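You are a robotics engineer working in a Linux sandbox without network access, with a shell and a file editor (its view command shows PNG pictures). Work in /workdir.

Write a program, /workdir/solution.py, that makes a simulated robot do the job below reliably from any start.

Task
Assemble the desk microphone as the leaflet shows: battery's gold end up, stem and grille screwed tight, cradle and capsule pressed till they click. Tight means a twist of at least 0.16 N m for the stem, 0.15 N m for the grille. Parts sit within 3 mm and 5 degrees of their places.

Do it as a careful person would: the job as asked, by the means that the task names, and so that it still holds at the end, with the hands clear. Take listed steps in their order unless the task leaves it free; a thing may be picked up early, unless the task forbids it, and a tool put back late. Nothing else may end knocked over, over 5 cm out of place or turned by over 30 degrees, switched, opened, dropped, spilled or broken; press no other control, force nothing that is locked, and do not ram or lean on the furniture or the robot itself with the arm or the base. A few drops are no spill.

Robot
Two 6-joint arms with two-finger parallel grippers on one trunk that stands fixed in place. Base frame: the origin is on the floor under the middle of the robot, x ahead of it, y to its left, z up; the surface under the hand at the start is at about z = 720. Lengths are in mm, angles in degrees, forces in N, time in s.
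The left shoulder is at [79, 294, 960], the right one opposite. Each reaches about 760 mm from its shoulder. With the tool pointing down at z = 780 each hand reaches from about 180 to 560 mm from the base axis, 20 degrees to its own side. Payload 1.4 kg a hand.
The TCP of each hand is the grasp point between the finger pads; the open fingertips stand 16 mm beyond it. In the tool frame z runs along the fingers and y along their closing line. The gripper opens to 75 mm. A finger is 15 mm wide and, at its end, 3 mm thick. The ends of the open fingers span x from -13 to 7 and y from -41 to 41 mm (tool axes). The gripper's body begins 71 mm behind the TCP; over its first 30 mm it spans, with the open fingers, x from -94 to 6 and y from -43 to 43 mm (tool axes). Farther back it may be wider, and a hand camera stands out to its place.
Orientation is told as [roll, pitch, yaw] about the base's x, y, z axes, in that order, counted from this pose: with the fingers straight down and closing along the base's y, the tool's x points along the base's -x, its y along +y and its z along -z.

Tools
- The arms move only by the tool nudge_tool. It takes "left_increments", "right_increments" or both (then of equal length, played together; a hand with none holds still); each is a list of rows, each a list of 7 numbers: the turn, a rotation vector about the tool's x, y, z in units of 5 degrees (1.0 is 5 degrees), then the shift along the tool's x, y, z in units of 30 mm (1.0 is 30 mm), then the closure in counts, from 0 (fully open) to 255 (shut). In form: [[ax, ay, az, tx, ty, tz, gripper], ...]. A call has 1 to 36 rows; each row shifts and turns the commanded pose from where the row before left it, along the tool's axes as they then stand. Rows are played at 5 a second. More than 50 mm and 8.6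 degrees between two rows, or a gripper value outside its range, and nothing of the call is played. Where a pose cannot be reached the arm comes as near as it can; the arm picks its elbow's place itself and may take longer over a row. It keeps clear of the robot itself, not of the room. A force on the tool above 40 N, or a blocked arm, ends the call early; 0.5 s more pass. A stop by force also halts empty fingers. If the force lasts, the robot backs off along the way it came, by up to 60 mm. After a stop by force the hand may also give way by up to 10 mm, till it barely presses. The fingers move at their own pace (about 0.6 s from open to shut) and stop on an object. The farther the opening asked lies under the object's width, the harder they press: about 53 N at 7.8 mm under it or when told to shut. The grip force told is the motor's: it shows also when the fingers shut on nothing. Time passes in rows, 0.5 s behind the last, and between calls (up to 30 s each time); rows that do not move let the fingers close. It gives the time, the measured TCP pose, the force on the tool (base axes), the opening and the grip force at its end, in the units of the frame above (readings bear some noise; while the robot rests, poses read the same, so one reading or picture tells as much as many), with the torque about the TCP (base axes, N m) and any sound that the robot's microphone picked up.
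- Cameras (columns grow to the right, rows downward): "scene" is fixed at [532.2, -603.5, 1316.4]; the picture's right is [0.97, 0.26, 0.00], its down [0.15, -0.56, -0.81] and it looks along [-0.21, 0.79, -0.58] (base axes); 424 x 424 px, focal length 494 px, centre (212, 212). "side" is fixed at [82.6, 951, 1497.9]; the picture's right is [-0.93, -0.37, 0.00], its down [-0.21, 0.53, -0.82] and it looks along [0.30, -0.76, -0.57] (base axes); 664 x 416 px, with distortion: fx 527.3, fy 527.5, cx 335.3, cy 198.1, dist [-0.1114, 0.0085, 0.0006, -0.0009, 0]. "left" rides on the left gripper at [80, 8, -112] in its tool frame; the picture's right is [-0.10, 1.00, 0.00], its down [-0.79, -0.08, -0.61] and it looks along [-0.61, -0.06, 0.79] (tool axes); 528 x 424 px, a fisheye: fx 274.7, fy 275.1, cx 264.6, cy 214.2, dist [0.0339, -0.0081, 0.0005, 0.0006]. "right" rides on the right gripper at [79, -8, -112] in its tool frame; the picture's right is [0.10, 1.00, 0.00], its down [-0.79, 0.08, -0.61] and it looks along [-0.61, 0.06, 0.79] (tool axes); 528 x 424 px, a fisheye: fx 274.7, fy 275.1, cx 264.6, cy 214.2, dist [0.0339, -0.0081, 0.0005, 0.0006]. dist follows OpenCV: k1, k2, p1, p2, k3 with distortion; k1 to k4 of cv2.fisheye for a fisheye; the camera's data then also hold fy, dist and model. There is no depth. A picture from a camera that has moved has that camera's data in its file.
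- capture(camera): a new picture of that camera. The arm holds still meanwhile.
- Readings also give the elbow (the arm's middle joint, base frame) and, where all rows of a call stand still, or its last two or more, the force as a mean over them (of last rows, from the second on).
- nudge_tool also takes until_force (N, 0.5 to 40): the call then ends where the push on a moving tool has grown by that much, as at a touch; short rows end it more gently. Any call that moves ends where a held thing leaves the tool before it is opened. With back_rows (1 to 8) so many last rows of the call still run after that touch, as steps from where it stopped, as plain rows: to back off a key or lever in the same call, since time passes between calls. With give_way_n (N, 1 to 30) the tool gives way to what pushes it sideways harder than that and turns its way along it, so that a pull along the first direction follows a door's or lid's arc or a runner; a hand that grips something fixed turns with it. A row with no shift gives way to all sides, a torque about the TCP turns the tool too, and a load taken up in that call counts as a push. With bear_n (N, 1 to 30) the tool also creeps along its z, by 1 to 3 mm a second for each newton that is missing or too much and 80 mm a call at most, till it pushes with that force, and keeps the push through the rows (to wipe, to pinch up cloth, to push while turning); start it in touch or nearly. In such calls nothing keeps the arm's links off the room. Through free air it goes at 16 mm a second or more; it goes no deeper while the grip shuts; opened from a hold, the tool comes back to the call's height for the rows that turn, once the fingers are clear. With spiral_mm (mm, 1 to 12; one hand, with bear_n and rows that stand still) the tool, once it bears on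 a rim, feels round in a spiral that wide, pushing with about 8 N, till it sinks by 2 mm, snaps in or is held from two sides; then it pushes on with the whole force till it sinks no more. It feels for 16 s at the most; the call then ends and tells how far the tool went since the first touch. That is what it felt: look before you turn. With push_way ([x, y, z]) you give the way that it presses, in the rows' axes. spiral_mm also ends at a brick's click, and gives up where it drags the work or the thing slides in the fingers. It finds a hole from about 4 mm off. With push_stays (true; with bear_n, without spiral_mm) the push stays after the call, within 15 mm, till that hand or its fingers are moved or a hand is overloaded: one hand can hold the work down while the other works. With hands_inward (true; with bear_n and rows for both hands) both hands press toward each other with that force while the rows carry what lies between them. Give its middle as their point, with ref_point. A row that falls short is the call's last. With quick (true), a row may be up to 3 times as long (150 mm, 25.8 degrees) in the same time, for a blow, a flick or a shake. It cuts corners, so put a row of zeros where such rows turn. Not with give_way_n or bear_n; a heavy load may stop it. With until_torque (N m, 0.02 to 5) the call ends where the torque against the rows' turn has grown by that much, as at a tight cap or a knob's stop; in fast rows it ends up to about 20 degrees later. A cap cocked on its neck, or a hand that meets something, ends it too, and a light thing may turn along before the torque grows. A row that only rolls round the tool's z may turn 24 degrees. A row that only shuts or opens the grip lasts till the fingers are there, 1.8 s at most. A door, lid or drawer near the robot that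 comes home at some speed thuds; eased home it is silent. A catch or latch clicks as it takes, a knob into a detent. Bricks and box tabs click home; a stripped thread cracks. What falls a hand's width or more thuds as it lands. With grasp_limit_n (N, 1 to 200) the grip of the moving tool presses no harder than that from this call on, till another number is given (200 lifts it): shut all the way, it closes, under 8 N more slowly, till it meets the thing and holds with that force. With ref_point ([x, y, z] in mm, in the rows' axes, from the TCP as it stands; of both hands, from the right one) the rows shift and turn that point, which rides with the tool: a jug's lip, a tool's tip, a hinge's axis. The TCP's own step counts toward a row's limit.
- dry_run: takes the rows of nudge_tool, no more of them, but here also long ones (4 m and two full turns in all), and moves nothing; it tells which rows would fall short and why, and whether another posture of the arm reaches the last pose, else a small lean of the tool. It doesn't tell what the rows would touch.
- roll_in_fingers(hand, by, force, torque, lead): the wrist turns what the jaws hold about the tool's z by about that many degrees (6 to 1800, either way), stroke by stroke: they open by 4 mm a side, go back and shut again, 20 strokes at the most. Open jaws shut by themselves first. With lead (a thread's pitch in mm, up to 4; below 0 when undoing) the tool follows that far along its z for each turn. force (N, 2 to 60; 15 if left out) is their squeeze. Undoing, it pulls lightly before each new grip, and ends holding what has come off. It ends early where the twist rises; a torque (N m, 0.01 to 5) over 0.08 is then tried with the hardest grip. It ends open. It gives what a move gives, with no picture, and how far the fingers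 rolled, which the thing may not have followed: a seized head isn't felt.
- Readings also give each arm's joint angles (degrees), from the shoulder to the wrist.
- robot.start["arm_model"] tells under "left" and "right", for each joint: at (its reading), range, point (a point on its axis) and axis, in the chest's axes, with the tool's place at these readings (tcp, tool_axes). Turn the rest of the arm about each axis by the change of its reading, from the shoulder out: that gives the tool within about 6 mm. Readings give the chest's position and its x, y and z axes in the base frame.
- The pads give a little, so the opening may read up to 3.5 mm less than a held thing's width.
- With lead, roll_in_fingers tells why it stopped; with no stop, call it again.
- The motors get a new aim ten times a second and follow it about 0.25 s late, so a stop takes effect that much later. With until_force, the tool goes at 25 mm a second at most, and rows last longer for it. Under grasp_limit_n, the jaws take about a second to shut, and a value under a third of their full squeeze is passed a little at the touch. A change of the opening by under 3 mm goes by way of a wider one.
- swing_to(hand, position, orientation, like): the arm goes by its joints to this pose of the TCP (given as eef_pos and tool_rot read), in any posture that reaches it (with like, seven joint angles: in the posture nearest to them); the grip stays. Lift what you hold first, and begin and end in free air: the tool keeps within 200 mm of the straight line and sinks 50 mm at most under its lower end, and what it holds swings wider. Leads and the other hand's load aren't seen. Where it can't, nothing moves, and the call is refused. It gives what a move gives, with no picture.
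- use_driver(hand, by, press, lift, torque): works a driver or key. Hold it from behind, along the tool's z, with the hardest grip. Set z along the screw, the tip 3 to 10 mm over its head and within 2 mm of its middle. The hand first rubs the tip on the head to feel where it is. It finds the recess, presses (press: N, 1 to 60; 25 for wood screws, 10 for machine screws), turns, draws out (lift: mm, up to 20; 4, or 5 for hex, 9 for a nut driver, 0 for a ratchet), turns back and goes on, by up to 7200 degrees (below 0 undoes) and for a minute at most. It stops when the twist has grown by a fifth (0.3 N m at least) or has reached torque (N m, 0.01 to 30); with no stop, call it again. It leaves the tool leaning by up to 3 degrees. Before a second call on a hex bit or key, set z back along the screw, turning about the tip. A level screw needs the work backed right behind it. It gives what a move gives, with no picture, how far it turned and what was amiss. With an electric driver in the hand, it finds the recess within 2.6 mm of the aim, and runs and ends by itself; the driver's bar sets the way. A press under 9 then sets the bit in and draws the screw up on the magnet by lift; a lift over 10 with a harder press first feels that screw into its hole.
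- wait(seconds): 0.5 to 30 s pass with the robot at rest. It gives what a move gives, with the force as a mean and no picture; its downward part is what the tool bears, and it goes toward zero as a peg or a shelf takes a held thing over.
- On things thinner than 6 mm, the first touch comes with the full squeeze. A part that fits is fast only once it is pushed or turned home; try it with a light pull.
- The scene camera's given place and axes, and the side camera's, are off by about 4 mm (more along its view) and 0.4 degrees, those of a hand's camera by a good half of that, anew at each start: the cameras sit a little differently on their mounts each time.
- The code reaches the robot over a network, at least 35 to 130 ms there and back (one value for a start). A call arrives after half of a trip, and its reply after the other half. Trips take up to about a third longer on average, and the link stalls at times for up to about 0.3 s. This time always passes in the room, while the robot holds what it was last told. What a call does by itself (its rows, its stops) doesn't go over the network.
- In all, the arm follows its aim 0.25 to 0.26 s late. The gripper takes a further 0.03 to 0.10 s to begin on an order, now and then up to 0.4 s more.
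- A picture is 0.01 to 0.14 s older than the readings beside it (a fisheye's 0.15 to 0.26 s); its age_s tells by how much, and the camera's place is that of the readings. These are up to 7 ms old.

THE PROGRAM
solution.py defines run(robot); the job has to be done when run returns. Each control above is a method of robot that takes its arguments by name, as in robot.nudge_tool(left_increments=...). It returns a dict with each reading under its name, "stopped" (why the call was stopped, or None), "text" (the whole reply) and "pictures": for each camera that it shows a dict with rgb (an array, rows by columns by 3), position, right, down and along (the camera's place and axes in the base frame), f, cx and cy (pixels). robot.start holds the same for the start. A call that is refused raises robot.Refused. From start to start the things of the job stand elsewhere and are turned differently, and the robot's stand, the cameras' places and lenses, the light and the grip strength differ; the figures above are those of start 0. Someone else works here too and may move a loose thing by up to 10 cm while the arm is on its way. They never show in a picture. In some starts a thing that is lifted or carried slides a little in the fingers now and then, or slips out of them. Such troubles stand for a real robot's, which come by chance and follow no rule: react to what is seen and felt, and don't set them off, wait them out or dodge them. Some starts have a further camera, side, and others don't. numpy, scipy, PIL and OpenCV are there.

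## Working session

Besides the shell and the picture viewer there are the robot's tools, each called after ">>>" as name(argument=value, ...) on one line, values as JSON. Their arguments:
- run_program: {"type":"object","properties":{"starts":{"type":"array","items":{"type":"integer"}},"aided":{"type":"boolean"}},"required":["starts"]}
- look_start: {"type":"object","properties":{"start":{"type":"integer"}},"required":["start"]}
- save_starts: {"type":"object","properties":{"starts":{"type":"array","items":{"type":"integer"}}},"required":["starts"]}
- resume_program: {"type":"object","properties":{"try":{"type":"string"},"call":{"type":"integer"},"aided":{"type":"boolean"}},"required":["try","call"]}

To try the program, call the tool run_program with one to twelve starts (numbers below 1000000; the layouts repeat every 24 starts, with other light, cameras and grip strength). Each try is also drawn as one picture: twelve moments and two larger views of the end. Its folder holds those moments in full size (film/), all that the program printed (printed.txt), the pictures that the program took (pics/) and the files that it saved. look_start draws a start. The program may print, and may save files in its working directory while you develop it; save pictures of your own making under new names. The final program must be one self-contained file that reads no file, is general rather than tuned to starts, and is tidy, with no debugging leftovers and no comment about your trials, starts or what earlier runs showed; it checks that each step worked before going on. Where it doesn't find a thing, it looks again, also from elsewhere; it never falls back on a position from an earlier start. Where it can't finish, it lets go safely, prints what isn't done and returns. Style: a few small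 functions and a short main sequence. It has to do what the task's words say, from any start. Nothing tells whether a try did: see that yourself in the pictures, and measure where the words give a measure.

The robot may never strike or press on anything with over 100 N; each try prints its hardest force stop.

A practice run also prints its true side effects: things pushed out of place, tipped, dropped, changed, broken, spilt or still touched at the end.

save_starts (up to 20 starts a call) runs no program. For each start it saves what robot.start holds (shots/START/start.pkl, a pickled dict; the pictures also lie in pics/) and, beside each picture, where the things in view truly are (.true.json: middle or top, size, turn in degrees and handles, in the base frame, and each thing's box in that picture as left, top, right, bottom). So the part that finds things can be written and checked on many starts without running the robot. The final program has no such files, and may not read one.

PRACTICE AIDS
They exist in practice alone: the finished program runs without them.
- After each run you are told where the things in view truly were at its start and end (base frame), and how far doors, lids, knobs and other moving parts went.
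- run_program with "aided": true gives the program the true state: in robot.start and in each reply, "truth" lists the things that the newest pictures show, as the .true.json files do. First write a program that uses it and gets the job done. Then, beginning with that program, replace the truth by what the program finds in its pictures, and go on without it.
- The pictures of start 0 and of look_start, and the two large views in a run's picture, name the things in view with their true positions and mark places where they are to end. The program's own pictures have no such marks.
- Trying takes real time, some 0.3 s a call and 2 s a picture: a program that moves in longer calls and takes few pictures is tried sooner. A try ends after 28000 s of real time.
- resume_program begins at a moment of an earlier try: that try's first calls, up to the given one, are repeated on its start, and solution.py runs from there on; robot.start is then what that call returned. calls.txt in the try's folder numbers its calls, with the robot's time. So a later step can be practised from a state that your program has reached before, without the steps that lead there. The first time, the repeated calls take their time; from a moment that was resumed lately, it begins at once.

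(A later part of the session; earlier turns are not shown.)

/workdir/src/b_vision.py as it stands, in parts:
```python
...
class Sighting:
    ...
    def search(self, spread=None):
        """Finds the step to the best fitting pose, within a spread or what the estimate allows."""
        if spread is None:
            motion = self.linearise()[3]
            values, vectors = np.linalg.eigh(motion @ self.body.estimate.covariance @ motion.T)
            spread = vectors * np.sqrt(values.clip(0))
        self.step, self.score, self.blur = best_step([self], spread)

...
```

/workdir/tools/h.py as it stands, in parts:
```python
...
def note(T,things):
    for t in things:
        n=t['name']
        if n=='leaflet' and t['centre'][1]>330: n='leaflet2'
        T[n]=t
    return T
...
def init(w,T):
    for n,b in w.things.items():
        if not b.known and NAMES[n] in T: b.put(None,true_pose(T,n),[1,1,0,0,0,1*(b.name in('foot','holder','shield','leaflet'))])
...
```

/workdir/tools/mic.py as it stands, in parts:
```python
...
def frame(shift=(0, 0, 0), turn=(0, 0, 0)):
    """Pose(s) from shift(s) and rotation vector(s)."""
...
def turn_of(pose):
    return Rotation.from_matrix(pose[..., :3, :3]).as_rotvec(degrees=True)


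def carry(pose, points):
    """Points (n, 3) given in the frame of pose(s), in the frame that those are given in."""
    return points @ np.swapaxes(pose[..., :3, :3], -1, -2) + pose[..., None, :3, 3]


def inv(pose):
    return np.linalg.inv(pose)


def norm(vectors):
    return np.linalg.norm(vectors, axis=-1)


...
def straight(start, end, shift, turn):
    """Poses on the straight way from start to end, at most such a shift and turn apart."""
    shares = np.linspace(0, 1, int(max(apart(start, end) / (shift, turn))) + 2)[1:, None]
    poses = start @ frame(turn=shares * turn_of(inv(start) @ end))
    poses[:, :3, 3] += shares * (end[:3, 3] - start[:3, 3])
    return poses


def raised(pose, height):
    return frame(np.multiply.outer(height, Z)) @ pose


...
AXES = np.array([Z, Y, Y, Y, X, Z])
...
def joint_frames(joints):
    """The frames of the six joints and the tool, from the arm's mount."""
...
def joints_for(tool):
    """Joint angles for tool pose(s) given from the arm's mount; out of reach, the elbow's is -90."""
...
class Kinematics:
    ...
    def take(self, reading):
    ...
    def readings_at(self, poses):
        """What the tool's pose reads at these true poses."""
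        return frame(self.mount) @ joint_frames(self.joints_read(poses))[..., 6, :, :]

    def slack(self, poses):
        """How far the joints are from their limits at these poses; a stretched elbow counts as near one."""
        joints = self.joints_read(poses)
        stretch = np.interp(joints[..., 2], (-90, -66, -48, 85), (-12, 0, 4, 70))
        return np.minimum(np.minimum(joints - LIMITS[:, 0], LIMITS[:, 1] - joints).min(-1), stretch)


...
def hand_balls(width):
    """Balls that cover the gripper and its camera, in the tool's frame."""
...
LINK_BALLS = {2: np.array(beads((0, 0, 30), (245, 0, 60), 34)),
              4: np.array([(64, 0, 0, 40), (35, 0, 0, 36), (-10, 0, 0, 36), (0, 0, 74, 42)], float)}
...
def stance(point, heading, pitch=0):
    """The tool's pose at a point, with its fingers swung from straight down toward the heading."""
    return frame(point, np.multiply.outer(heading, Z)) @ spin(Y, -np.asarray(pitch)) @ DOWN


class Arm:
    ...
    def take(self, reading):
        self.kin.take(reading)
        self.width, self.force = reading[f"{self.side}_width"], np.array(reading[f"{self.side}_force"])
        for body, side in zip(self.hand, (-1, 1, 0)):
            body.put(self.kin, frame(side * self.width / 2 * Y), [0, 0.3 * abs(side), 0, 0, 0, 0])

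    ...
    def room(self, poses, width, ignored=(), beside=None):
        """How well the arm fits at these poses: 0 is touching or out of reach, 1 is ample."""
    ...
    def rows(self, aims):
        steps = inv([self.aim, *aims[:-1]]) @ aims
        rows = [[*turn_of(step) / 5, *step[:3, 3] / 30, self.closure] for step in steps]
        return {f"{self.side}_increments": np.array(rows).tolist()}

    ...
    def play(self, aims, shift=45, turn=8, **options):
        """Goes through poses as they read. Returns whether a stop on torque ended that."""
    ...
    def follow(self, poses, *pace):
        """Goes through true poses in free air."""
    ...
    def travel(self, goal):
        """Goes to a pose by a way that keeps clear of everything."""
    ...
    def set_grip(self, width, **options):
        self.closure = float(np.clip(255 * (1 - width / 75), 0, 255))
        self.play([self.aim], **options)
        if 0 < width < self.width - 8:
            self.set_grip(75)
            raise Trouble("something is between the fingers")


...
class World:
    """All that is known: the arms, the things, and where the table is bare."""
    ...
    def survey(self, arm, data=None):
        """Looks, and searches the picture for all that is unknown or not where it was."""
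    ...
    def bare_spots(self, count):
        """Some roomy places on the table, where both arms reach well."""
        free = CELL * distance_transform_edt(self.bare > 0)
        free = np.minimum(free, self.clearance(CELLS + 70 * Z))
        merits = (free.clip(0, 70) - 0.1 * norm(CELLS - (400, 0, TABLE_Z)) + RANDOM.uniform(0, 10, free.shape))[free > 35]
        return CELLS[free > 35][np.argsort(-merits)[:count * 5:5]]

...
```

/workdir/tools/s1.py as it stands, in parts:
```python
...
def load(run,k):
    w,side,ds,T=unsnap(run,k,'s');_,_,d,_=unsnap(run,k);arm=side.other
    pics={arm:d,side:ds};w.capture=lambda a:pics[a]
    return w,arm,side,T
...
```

View /workdir/view/a.png

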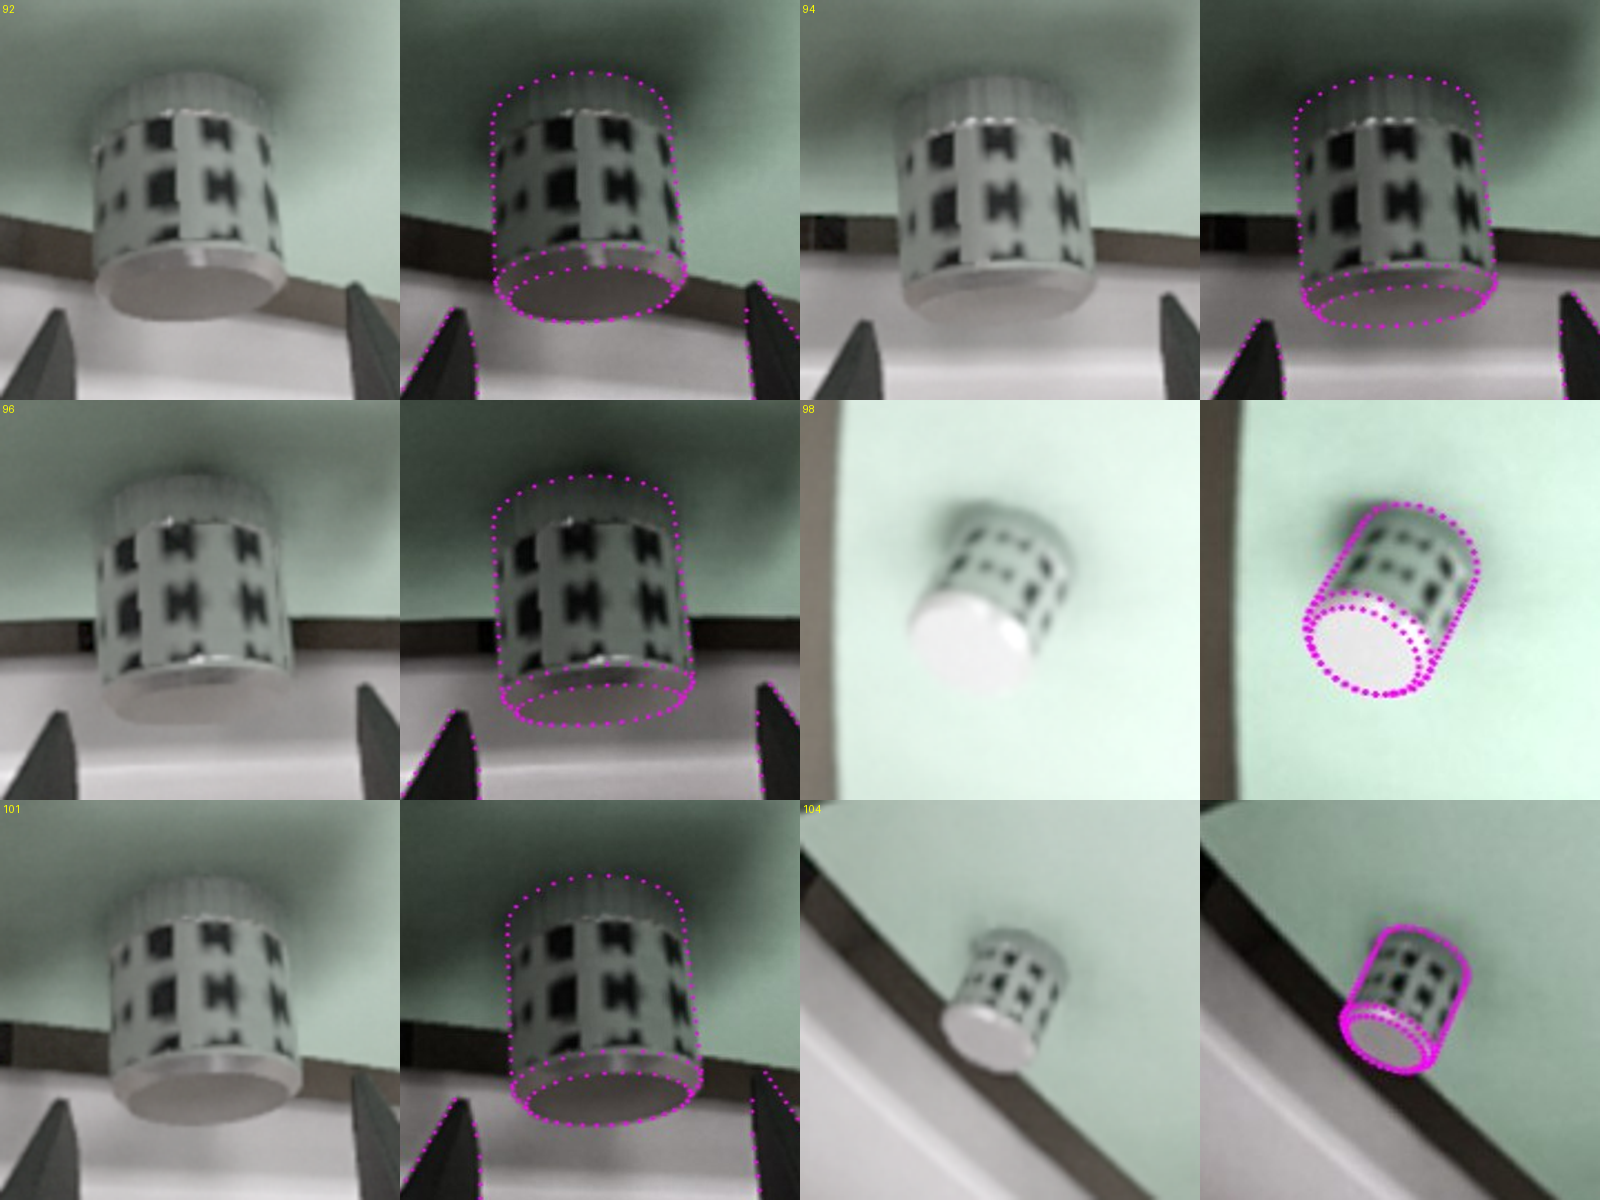

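```bash
cd /workdir; sed -n 950,960p runs/051_start78/calls.txt | cut -c1-200; cat > solution.py <<'EOF'
import sys; sys.path.insert(0,'/workdir/tools')
from h import *
def run(robot):
    w=World(robot);L,R=w.arms;rng=np.random.default_rng(int(robot.start['left_eef_pos'][0]*10))
    D=[]
    for k in range(260):
        P=np.array([rng.uniform(260,560),rng.uniform(-120,120),rng.uniform(780,920)])
        a,b=(L,R) if k%2 else (R,L);s=1 if a is L else -1
        A=stance(P,s*rng.uniform(-100,40),rng.uniform(-25,55))
        B=stance(P+rng.normal(0,25,3),-s*rng.uniform(-110,10),rng.uniform(0,70))
        way=-B[:3,2]*rng.uniform(0,1)+[0,-s*rng.uniform(0,1),0];way/=norm(way)
        Bs=frame(np.outer(np.linspace(190,0,32),way))@B
        if a.kin.slack(A)<3 or b.kin.slack(Bs).min()<3: continue
        aA=a.kin.readings_at(A);aB=b.kin.readings_at(Bs)
        ra=np.array([*straight(a.aim,aA,1e9,1e9)[:0],*[a.aim]*2,*(a.aim@frame(turn=.5*turn_of(inv(a.aim)@aA))+np.pad(((aA-a.aim)[:3,3]/2)[:,None],((0,1),(3,0))),),*[aA]*33])
        rb=np.array([b.aim@frame(turn=.5*turn_of(inv(b.aim)@aB[0]))+np.pad(((aB[0]-b.aim)[:3,3]/2)[:,None],((0,1),(3,0))),*[aB[0]]*3,*aB])
        try: t=robot.dry_run(**a.rows(ra),**b.rows(rb))['text']
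        except robot.Refused as e: t='REF '+str(e)
        D.append((a.side,ra,rb,t))
    pickle.dump((D,[x.kin.mount for x in w.arms]),open('dry.pkl','wb'))
    print(len(D));[print(d[3][:300]) for d in D[:6]]
    # stiffness
    for a in w.arms: w.survey(a,robot.start['pictures'][a.side])
    init(w,note({},robot.start['truth']))
    for a in w.arms: a.travel(a.rest)
    S=[]
    for spot in w.bare_spots(3):
      for a in w.arms:
        for pitch,h in((0,0),(35,30),(50,-30)):
            p=stance(spot+30*Z,h,pitch)
            if a.room(p[None],20)[0]<.3: continue
            try:
                a.set_grip(0);a.travel(raised(p,40));a.follow(p[None],7,5);A0=a.aim
                for d in [(0,0,0),(0,0,-10),(0,0,-20),(0,0,-30),(0,0,-40),(6,0,-40),(0,6,-40),(-6,0,-40),(0,-6,-40),(0,0,-30),(0,0,-15),(0,0,0),(0,0,30)]:
                    a.play([frame(d)@A0],10,4);r=robot.wait(seconds=.5);w.take(r)
                    S.append((a.side,len(S)//13,a.aim,a.kin.read,r[a.side+'_force'],r[a.side+'_torque'],r[a.side+'_joint angles']))
            except Trouble as e: print(e);S=S[:len(S)//13*13]
        a.travel(a.rest)
    pickle.dump((S,[x.kin.mount for x in w.arms]),open('stiff.pkl','wb'));print(len(S))
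EOF
```

```text
950 1272.7 s nudge_tool
951 1273.6 s nudge_tool
952 1274.4 s nudge_tool
953 1275.2 s nudge_tool
954 1276.1 s nudge_tool
955 1277.0 s nudge_tool
956 1278.4 s nudge_tool
957 1279.4 s nudge_tool
958 1281.4 s nudge_tool
959 1282.5 s wait
960 1282.6 s capture
```

>>> run_program(starts=[78,62], aided=true)

```text
start 78: the program ran to its end; ended at 614 s after 622 calls; force stops 4, the hardest at 47 N; side effects: none; picture: runs/052_start78/film.png
truly, at the start (base frame, mm): cast foot middle [504.0, 59.0, 735.0], turned 91.0 degrees; microphone body middle [534.0, -93.0, 755.0], turned 0.0 degrees; battery middle [566.0, 268.0, 745.0], turned -93.0 degrees; foam sleeve middle [556.0, 192.0, 736.0], turned 73.0 degrees; pop shield middle [500.0, 191.0, 812.0], turned -90.0 degrees; stem middle [414.0, 314.0, 744.0], turned -88.0 degrees; shock cradle middle [386.0, 157.0, 740.0], turned 156.0 degrees; capsule middle [444.0, -50.0, 736.0], turned 177.0 degrees; grille middle [424.0, -132.0, 743.0], turned 59.0 degrees; camera bracket middle [400.0, 427.0, 725.0], turned -94.0 degrees; link plug middle [510.0, 365.0, 740.0], turned -90.0 degrees; lock pin middle [514.0, 430.0, 727.0], turned -90.0 degrees; thumb nut middle [361.0, 560.0, 733.0], turned -90.0 degrees; lock pin middle [514.0, 485.0, 727.0], turned -90.0 degrees; leaflet middle [668.0, 57.0, 867.0], turned -88.0 degrees
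truly, at the end (base frame, mm): cast foot middle [504.0, 59.0, 735.0], turned 91.0 degrees; microphone body middle [534.0, -93.0, 755.0], turned 0.0 degrees; battery middle [566.0, 268.0, 745.0], turned -93.0 degrees; foam sleeve middle [556.0, 192.0, 736.0], turned 73.0 degrees; pop shield middle [500.0, 191.0, 812.0], turned -90.0 degrees; stem middle [414.0, 314.0, 744.0], turned -88.0 degrees; shock cradle middle [386.0, 157.0, 740.0], turned 156.0 degrees; capsule middle [444.0, -50.0, 736.0], turned 177.0 degrees; grille middle [507.0, -183.0, 743.0], turned 59.0 degrees; camera bracket middle [400.0, 427.0, 725.0], turned -94.0 degrees; thumb nut middle [361.0, 560.0, 733.0], turned -90.0 degrees; link plug middle [510.0, 365.0, 740.0], turned -90.0 degrees; lock pin middle [514.0, 430.0, 727.0], turned -90.0 degrees; lock pin middle [514.0, 485.0, 727.0], turned -90.0 degrees
141
right hand would fall short: row 28, 29, 30, 31, 32, 33, 34, 35, 36 (row 28: the arm would meet the other arm; short by 4.0 mm and 0.0 degrees; another posture of the arm reaches the last pose)
left hand would fall short: row 16, 17, 18, 19, 20, 21, 22, 23, 24, 25, 26, 27, 28, 29, 30, 31, 32, 33, 34, 35, 36 (row 16: the arm would meet the other arm; short by 7.0 mm and 0.0 degrees; another posture of the arm reaches the last pose)
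right hand would fall short: row 27, 28, 29, 30, 31, 32, 33, 34, 35, 36 (row 27: the arm would meet the other arm; short by 8.0 mm and 0.0 degrees; another posture of the arm reaches the last pose)
every row is in reach
left hand would fall short: row 30, 31, 32, 33, 34, 35, 36 (row 30: the arm would meet the other arm; short by 4.0 mm and 0.0 degrees; another posture of the arm reaches the last pose)
right hand would fall short: row 26, 27, 28, 29, 30, 31, 32, 33, 34, 35, 36 (row 26: the arm would meet the other arm; short by 8.0 mm and 0.0 degrees; another posture of the arm reaches the last pose)
stopped in row 1 (left hand): the force on the tool passed its limit at 40 N (the readings are from after the stop); the commanded pose is now the measured one
stopped in row 1 (right hand): the force on the tool passed its limit at 40 N (the readings are from after the stop); the commanded pose is now the measured one
stopped in row 2 (left hand): the force on the tool passed its limit at 40 N (the readings are from after the stop); the commanded pose is now the measured one
stopped in row 1 (left hand): the force on the tool passed its limit at 47 N (the readings are from after the stop); the commanded pose is now the measured one
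182

start 62: the program ran to its end; ended at 227 s after 290 calls; force stops 3, the hardest at 40 N; side effects: none; picture: runs/052_start62/film.png
truly, at the start (base frame, mm): cast foot middle [264.0, 19.0, 735.0], turned 93.0 degrees; microphone body middle [218.0, -212.0, 755.0], turned 150.0 degrees; battery middle [332.0, -161.0, 745.0], turned -168.0 degrees; foam sleeve middle [413.0, -223.0, 736.0], turned -168.0 degrees; pop shield middle [350.0, 141.0, 812.0], turned -90.0 degrees; stem middle [205.0, -101.0, 744.0], turned -130.0 degrees; shock cradle middle [275.0, 234.0, 740.0], turned 69.0 degrees; capsule middle [268.0, 113.0, 736.0], turned -67.0 degrees; grille middle [400.0, 87.0, 743.0], turned 19.0 degrees; leaflet middle [519.0, 10.0, 867.0], turned -90.0 degrees; link plug middle [360.0, 315.0, 740.0], turned -90.0 degrees; camera bracket middle [250.0, 377.0, 725.0], turned -94.0 degrees; lock pin middle [364.0, 380.0, 727.0], turned -90.0 degrees; lock pin middle [364.0, 435.0, 727.0], turned -90.0 degrees; thumb nut middle [211.0, 510.0, 733.0], turned -90.0 degrees
truly, at the end (base frame, mm): cast foot middle [264.0, 19.0, 735.0], turned 93.0 degrees; microphone body middle [218.0, -212.0, 755.0], turned 150.0 degrees; battery middle [332.0, -161.0, 745.0], turned -168.0 degrees; foam sleeve middle [413.0, -223.0, 736.0], turned -168.0 degrees; pop shield middle [350.0, 141.0, 812.0], turned -90.0 degrees; stem middle [205.0, -101.0, 744.0], turned -130.0 degrees; shock cradle middle [275.0, 234.0, 740.0], turned 69.0 degrees; capsule middle [268.0, 113.0, 736.0], turned -67.0 degrees; grille middle [400.0, 87.0, 743.0], turned 19.0 degrees; camera bracket middle [250.0, 377.0, 725.0], turned -94.0 degrees; thumb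 nut middle [211.0, 510.0, 733.0], turned -90.0 degrees; lock pin middle [364.0, 380.0, 727.0], turned -90.0 degrees; lock pin middle [364.0, 435.0, 727.0], turned -90.0 degrees; link plug middle [360.0, 315.0, 740.0], turned -90.0 degrees; leaflet middle [519.0, 560.0, 867.0], turned -90.0 degrees; gripper body middle [303.0, 750.0, 753.0], turned -92.0 degrees
139
right hand would fall short: row 3, 4, 5, 6, 7 (row 3: the arm would meet the other arm; short by 64.0 mm and 16.0 degrees; another posture of the arm reaches the last pose)
every row is in reach
right hand would fall short: row 15, 16, 17, 18, 19, 20, 21, 22, 23, 24, 25, 26, 27, 28, 29, 30, 31, 32, 33, 34, 35, 36 (row 15: the arm would meet the other arm; short by 6.0 mm and 0.0 degrees; another posture of the arm reaches the last pose)
left hand would fall short: row 32, 33, 34, 35, 36 (row 32: the arm would meet the other arm; short by 8.0 mm and 0.0 degrees; another posture of the arm reaches the last pose)
every row is in reach
left hand would fall short: row 4, 5, 6, 7 (row 4: the arm would meet the other arm; short by 27.0 mm and 8.0 degrees; no clear posture reaches the last pose from here; it does with the tool turned by [-8.0, -5.0, -12.0] degrees about the base axes)
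right hand would fall short: row 6 (row 6: the arm
stopped in row 1 (right hand): the force on the tool passed its limit at 40 N (the readings are from after the stop); the commanded pose is now the measured one
stopped in row 2 (right hand): the force on the tool passed its limit at 40 N (the readings are from after the stop); the commanded pose is now the measured one
stopped in row 1 (right hand): the force on the tool passed its limit at 40 N (the readings are from after the stop); the commanded pose is now the measured one
39
```

```bash
cd /workdir; cat > tools/q1.py <<'EOF'
from h import *
rows=[]
for run in('052_start78','052_start62'):
    S,M=pickle.load(open('runs/%s/stiff.pkl'%run,'rb'))
    for side,g,aim,read,F,T,q in S:
        m=frame(-M[side=='right']);qa,qr=joints_for(m@aim),joints_for(m@read);fr=frame(M[side=='right'])@joint_frames(qr)
        tau=[(fr[i][:3,:3]@AXES[i])@(np.array(T)+np.cross((read-fr[i])[:3,3]/1000,F)) for i in range(6)]
        rows.append((run+str(g),qa-qr,np.array(tau),np.array(F),(aim-read)[:3,3],np.degrees(np.arcsin(-read[2,0]))))
G=sorted({r[0] for r in rows});dq=[];ta=[]
for g in G:
    R=[r for r in rows if r[0]==g];a=np.array([r[1] for r in R]);b=np.array([r[2] for r in R]);dq+=list(a-a.mean(0));ta+=list(b-b.mean(0))
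dq,ta=np.radians(dq),np.array(ta)
for i in range(6): k=-(dq[:,i]@ta[:,i])/(dq[:,i]@dq[:,i]);print(i,'K %.1f'%k,'resid %.3f of %.3f'%((ta[:,i]+k*dq[:,i]).std(),ta[:,i].std()))
np.set_printoptions(precision=2)
for g in G[:3]:
    for r in rows:
        if r[0]==g: print('p%.0f'%r[5],r[1],r[2],r[3],r[4])
EOF
tools/py tools/q1.py
```

```text
0 K 73.4 resid 0.296 of 0.502
1 K 69.1 resid 0.537 of 1.834
2 K 74.6 resid 0.472 of 0.717
3 K 13.9 resid 0.424 of 0.613
4 K 8.2 resid 0.162 of 0.195
5 K 7.7 resid 0.069 of 0.083
p35 [-0.09  0.18  0.54 -0.39  0.23 -0.06] [ 0.1  -0.21  0.2   0.3   0.07 -0.06] [-0.7  1.3  1. ] [-1.18  1.76 -3.57]
p35 [-0.08  0.29  0.17 -0.17  0.23 -0.01] [-0.45 -0.06  0.16  0.19 -0.13 -0.08] [-1.2  0.3  0.5] [-0.68  1.06 -2.87]
p35 [-0.02  0.75  0.11 -0.62  0.13 -0.07] [ 0.17 -0.77  0.29  0.64  0.1  -0.1 ] [-1.6  2.7  2.9] [-0.38  0.96 -6.47]
p36 [ 0.08  1.7   0.43 -2.02 -0.17 -0.12] [ 0.01 -1.41  0.43  1.11  0.13 -0.16] [-3.2  4.1  5.2] [ -0.38   1.06 -15.77]
p37 [ 0.21  2.5   0.98 -3.59 -0.91  0.28] [-0.01 -2.8  -0.06  1.31  0.39 -0.26] [-3.7  4.8  8.6] [ -1.18   0.66 -25.17]
p37 [ 0.72  2.46  1.04 -4.43 -0.96  0.52] [-1.09 -3.09 -0.48  1.03  0.13 -0.19] [-4.9  2.8  8.6] [  4.02   0.36 -25.07]
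p36 [ 0.53  2.24  1.57 -3.08 -0.93  0.61] [-0.97 -3.97 -2.03 -0.04  0.19 -0.09] [-1.4 -1.3  8.5] [ -1.28   6.16 -25.47]
p37 [ 0.04  2.45  0.88 -2.59 -1.65  0.61] [ 0.47 -3.3  -0.91  0.7   0.62 -0.2 ] [-1.1  3.1  8.5] [ -5.68   1.36 -25.37]
p37 [ 0.14  2.58  0.52 -4.09 -1.64  0.51] [-0.17 -2.78 -0.15  1.27  0.34 -0.27] [-3.7  4.3  8.4] [ -1.08  -4.74 -24.87]
p37 [ 0.41  1.5   0.48 -1.96 -1.64  0.19] [-0.91 -2.71 -1.95 -0.61  0.14  0.03] [ 0.2 -3.1  4.6] [ -1.28   0.36 -15.97]
p37 [ 0.23 -0.05  0.2  -0.   -1.14  0.2 ] [-0.54 -1.2  -1.41 -0.8   0.03  0.09] [ 1.4 -3.5  1. ] [-1.48  0.26 -1.67]
p36 [ 0.01 -0.34 -0.4   0.16 -0.7   0.15] [-0.04  0.75  0.33 -0.04 -0.04 -0.  ] [ 0.1 -0.2 -1.7] [-0.08 -3.54  3.83]
p36 [ 0.01 -0.58  0.27 -0.17 -0.61  0.04] [-0.11  0.06 -0.11 -0.16  0.07  0.02] [ 0.2 -0.6 -0.4] [-0.88 -1.74  3.03]
p36 [-0.02  0.04  0.07 -0.12 -0.46 -0.29] [ 0.15  0.33  0.61  0.49  0.05 -0.11] [-1.   1.7  0.2] [-1.4  -0.59 -1.16]
p36 [-0.01  0.1  -0.1   0.04 -0.47 -0.36] [ 0.37 -0.39  0.04  0.25  0.17 -0.04] [-0.1  1.2  1.3] [-1.3  -0.59 -0.96]
p36 [-0.01  0.74 -0.06 -0.39 -0.47 -0.21] [ 0.05 -1.21 -0.36  0.23  0.13 -0.04] [-0.7  1.   3. ] [-1.7   0.11 -6.46]
p36 [ 0.04  1.72  0.19 -1.7  -0.57 -0.21] [ 0.39 -2.28 -0.63  0.5   0.42 -0.13] [-0.8  2.2  5.8] [ -1.6    0.21 -15.66]
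p37 [ 0.23  2.71  0.31 -2.82 -1.2   0.51] [-0.19 -2.95 -0.11  1.36  0.35 -0.25] [-4.4  4.8  8.9] [ -1.6    0.11 -24.96]
p37 [ 0.76  2.88 -0.05 -3.38 -1.28  0.43] [-0.97 -3.43 -0.81  0.91  0.27 -0.2 ] [-4.3  2.3  9. ] [  3.9   -0.09 -24.86]
p37 [ 0.62  2.32  1.16 -2.56 -1.31  0.64] [-1.29 -4.02 -2.01 -0.03  0.15 -0.12] [-2.  -1.3  8.5] [ -1.5    5.91 -25.36]
p37 [-0.1   2.54  0.54 -2.02 -1.7   0.95] [-0.02 -3.   -0.6   0.87  0.42 -0.18] [-2.7  3.2  8.1] [ -7.     0.61 -25.26]
p38 [ 0.15  2.83 -0.12 -3.35 -1.85  0.76] [-0.28 -3.11 -0.45  1.12  0.33 -0.22] [-3.8  3.8  8.7] [ -1.4   -4.99 -24.96]
p38 [ 0.44  1.43  0.42 -1.67 -1.81  0.39] [-1.48 -2.84 -1.9  -0.51 -0.01  0.04] [-1.  -3.3  5. ] [ -1.6    0.51 -15.56]
p37 [ 0.27 -0.01  0.05  0.21 -1.43  0.2 ] [-0.67 -0.89 -0.93 -0.5  -0.05  0.09] [ 0.3 -2.5  0.9] [-1.9   0.11 -1.76]
p37 [-0.03 -0.51 -0.37  0.48 -0.9   0.17] [ 0.1   0.15 -0.43 -0.52  0.04  0.12] [ 1.6 -1.8 -1.3] [-1.2  -3.29  4.84]
p37 [-0.03 -0.85  0.08  0.21 -0.9   0.14] [ 0.22  0.9   0.84  0.43  0.04 -0.1 ] [-0.7  1.6 -1.2] [-1.5  -2.79  5.94]
p36 [-0.4   0.13  0.03  0.2  -0.05  0.34] [ 0.09 -0.81 -0.59 -0.21  0.11  0.02] [ 0.7 -0.6  1.3] [-3.65 -1.29 -1.35]
p36 [-0.44 -0.23  0.29 -0.15 -0.13  0.27] [ 0.4   0.11  0.53  0.54  0.11 -0.12] [-0.7  2.2  0.8] [-3.45 -2.69  0.65]
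p36 [-0.41  0.38  0.68 -0.97 -0.12  0.44] [ 0.55 -0.42  0.71  1.02  0.14 -0.17] [-1.9  4.2  2.8] [-3.75 -1.69 -6.15]
p36 [-0.3   1.37  0.88 -2.23 -0.41  0.5 ] [-0.1  -2.61 -0.79  0.53  0.25 -0.13] [-1.7  2.   6.4] [ -3.55  -1.59 -15.65]
p37 [-0.19  2.35  0.99 -3.33 -1.08  0.95] [-0.81 -3.33 -0.95  0.75  0.18 -0.16] [-3.5  2.   8.3] [ -4.25  -2.09 -25.05]
p37 [ 0.32  2.65  0.3  -3.61 -1.14  1.03] [-0.79 -3.08 -0.32  1.35  0.2  -0.27] [-5.   4.   8.9] [  1.25  -2.69 -24.75]
p37 [ 0.18  2.05  1.58 -2.76 -1.3   1.19] [-1.33 -4.47 -2.27 -0.05  0.16 -0.11] [-1.9 -1.6  9.2] [ -4.35   3.41 -25.25]
p38 [-0.27  2.46  0.46 -1.98 -2.04  1.02] [ 0.03 -2.88 -0.69  0.79  0.42 -0.2 ] [-2.1  2.9  7.5] [ -8.55  -1.29 -25.05]
p38 [-0.15  2.27  0.78 -4.12 -2.12  0.98] [ 0.07 -3.56 -0.84  1.06  0.51 -0.25] [-2.7  3.8  9.3] [ -4.05  -7.49 -24.75]
p38 [ 0.16  1.15  0.85 -2.09 -2.1   0.62] [-1.3  -2.81 -1.63 -0.26  0.07 -0.01] [-1.4 -2.2  5.3] [ -3.95  -1.99 -15.55]
p37 [-0.03 -0.28  0.55 -0.24 -1.61  0.64] [-1.02 -1.3  -1.52 -0.98 -0.1   0.14] [ 1.  -4.4  0.8] [-4.25 -2.09 -1.65]
p37 [-0.16 -1.    0.13  0.18 -1.07  0.58] [-0.27  0.53  0.09 -0.17 -0.03  0.03] [ 0.1 -1.  -1.4] [-2.35 -4.69  6.95]
p37 [-0.28 -0.58 -0.56  0.51 -0.97  0.55] [ 0.3   0.12  0.07  0.03  0.16 -0.02] [ 0.5  0.3 -0.2] [-2.85 -5.49  6.45]
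```

```bash
cd /workdir; cat > tools/q2.py <<'EOF'
from h import *
import re
from scipy.optimize import minimize
C=[]
def balls(fr,w=75):
    g=[(6,hand_balls(w)),*LINK_BALLS.items()]
    return np.concatenate([carry(fr[l],b[:,:3]) for l,b in g]),np.concatenate([b[:,3] for _,b in g])
for run in('052_start78','052_start62'):
    D,M=pickle.load(open('runs/%s/dry.pkl'%run,'rb'))
    for side,ra,rb,t in D:
        m=re.search(r'\(row (\d+): the arm would meet the other arm',t)
        fr=lambda p,s:frame(M[s])@joint_frames(joints_for(frame(-M[s])@p))
        s=side=='right'
        if m and int(m[1])>7 and t.count('hand would')==1: k=int(m[1])-1;C.append((fr(ra[k],s),fr((rb[k]+rb[k-1])/2,not s),1))
        elif 'every' in t: C.append((fr(ra[-1],s),fr(rb[-1],not s),0))
pickle.dump(C,open('/tmp/C.pkl','wb'))
nb=len(hand_balls(75))
out=[]
for A,B,hit in C:
    a,ra=balls(A);b,rb=balls(B);d=cdist(a,b)-ra[:,None]-rb;i,j=np.unravel_index(d.argmin(),d.shape)
    out.append((hit,d.min(),carry(inv(A[6]),a[i:i+1])[0],carry(inv(B[6]),b[j:j+1])[0]))
h=np.array([o[1] for o in out if o[0]]);print(len(h),np.percentile(h,[0,10,25,50,75,90,100]));print(sum(not o[0] for o in out),np.percentile([o[1] for o in out if not o[0]],[0,10,50]))
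for o in sorted(out,key=lambda o:-o[1]*o[0])[:25]: print('%.0f'%o[1],o[2].round(),o[3].round())
EOF
tools/py tools/q2.py
```

```text
157 [-39.5 -29.9 -23.8 -13.5  -3.    1.9  11. ]
56 [-47.4 -32.8 -24.1]
11 [ -2. -47. -58.] [ 3. 39. 13.]
10 [  -6.  -11. -241.] [-82.  47. -58.]
9 [ -53.  -63. -166.] [ -44.    0. -240.]
8 [-108.    2. -166.] [-82. -47. -58.]
7 [-107.   12. -166.] [-82. -47. -58.]
7 [ -94.   39. -166.] [-82. -47. -58.]
7 [  88.    9. -122.] [ 3. 39. 13.]
6 [ -79.    0. -166.] [-82.  47. -58.]
6 [ -90.  -45. -166.] [-30.  42. -27.]
5 [ -36.    6. -166.] [-82. -47. -58.]
5 [-77.  27. -85.] [ -6. -39.  13.]
4 [  20.  -16. -266.] [ -90.   44. -166.]
4 [ -44.   -0. -240.] [ -84.   50. -166.]
4 [ -44.   -0. -240.] [-104.  -23. -166.]
3 [-101.  -30. -166.] [-55.  47. -58.]
2 [ -91.   44. -166.] [-38. -44. -41.]
2 [ -66.  -60. -166.] [-82. -47. -58.]
1 [-107.  -11. -166.] [-77.  -0. -85.]
1 [ -44.    0. -240.] [-77.  -0. -85.]
1 [ -95.  -38. -166.] [-82.  47. -58.]
1 [-107.   -9. -166.] [-82.  47. -58.]
0 [ -99.   32. -166.] [-82.  47. -58.]
0 [-11.  27. -85.] [-69. -47. -58.]
-30 [-77. -27. -85.] [-77.  27. -85.]
-31 [-69. -47. -58.] [ -44.   -0. -100.]
```

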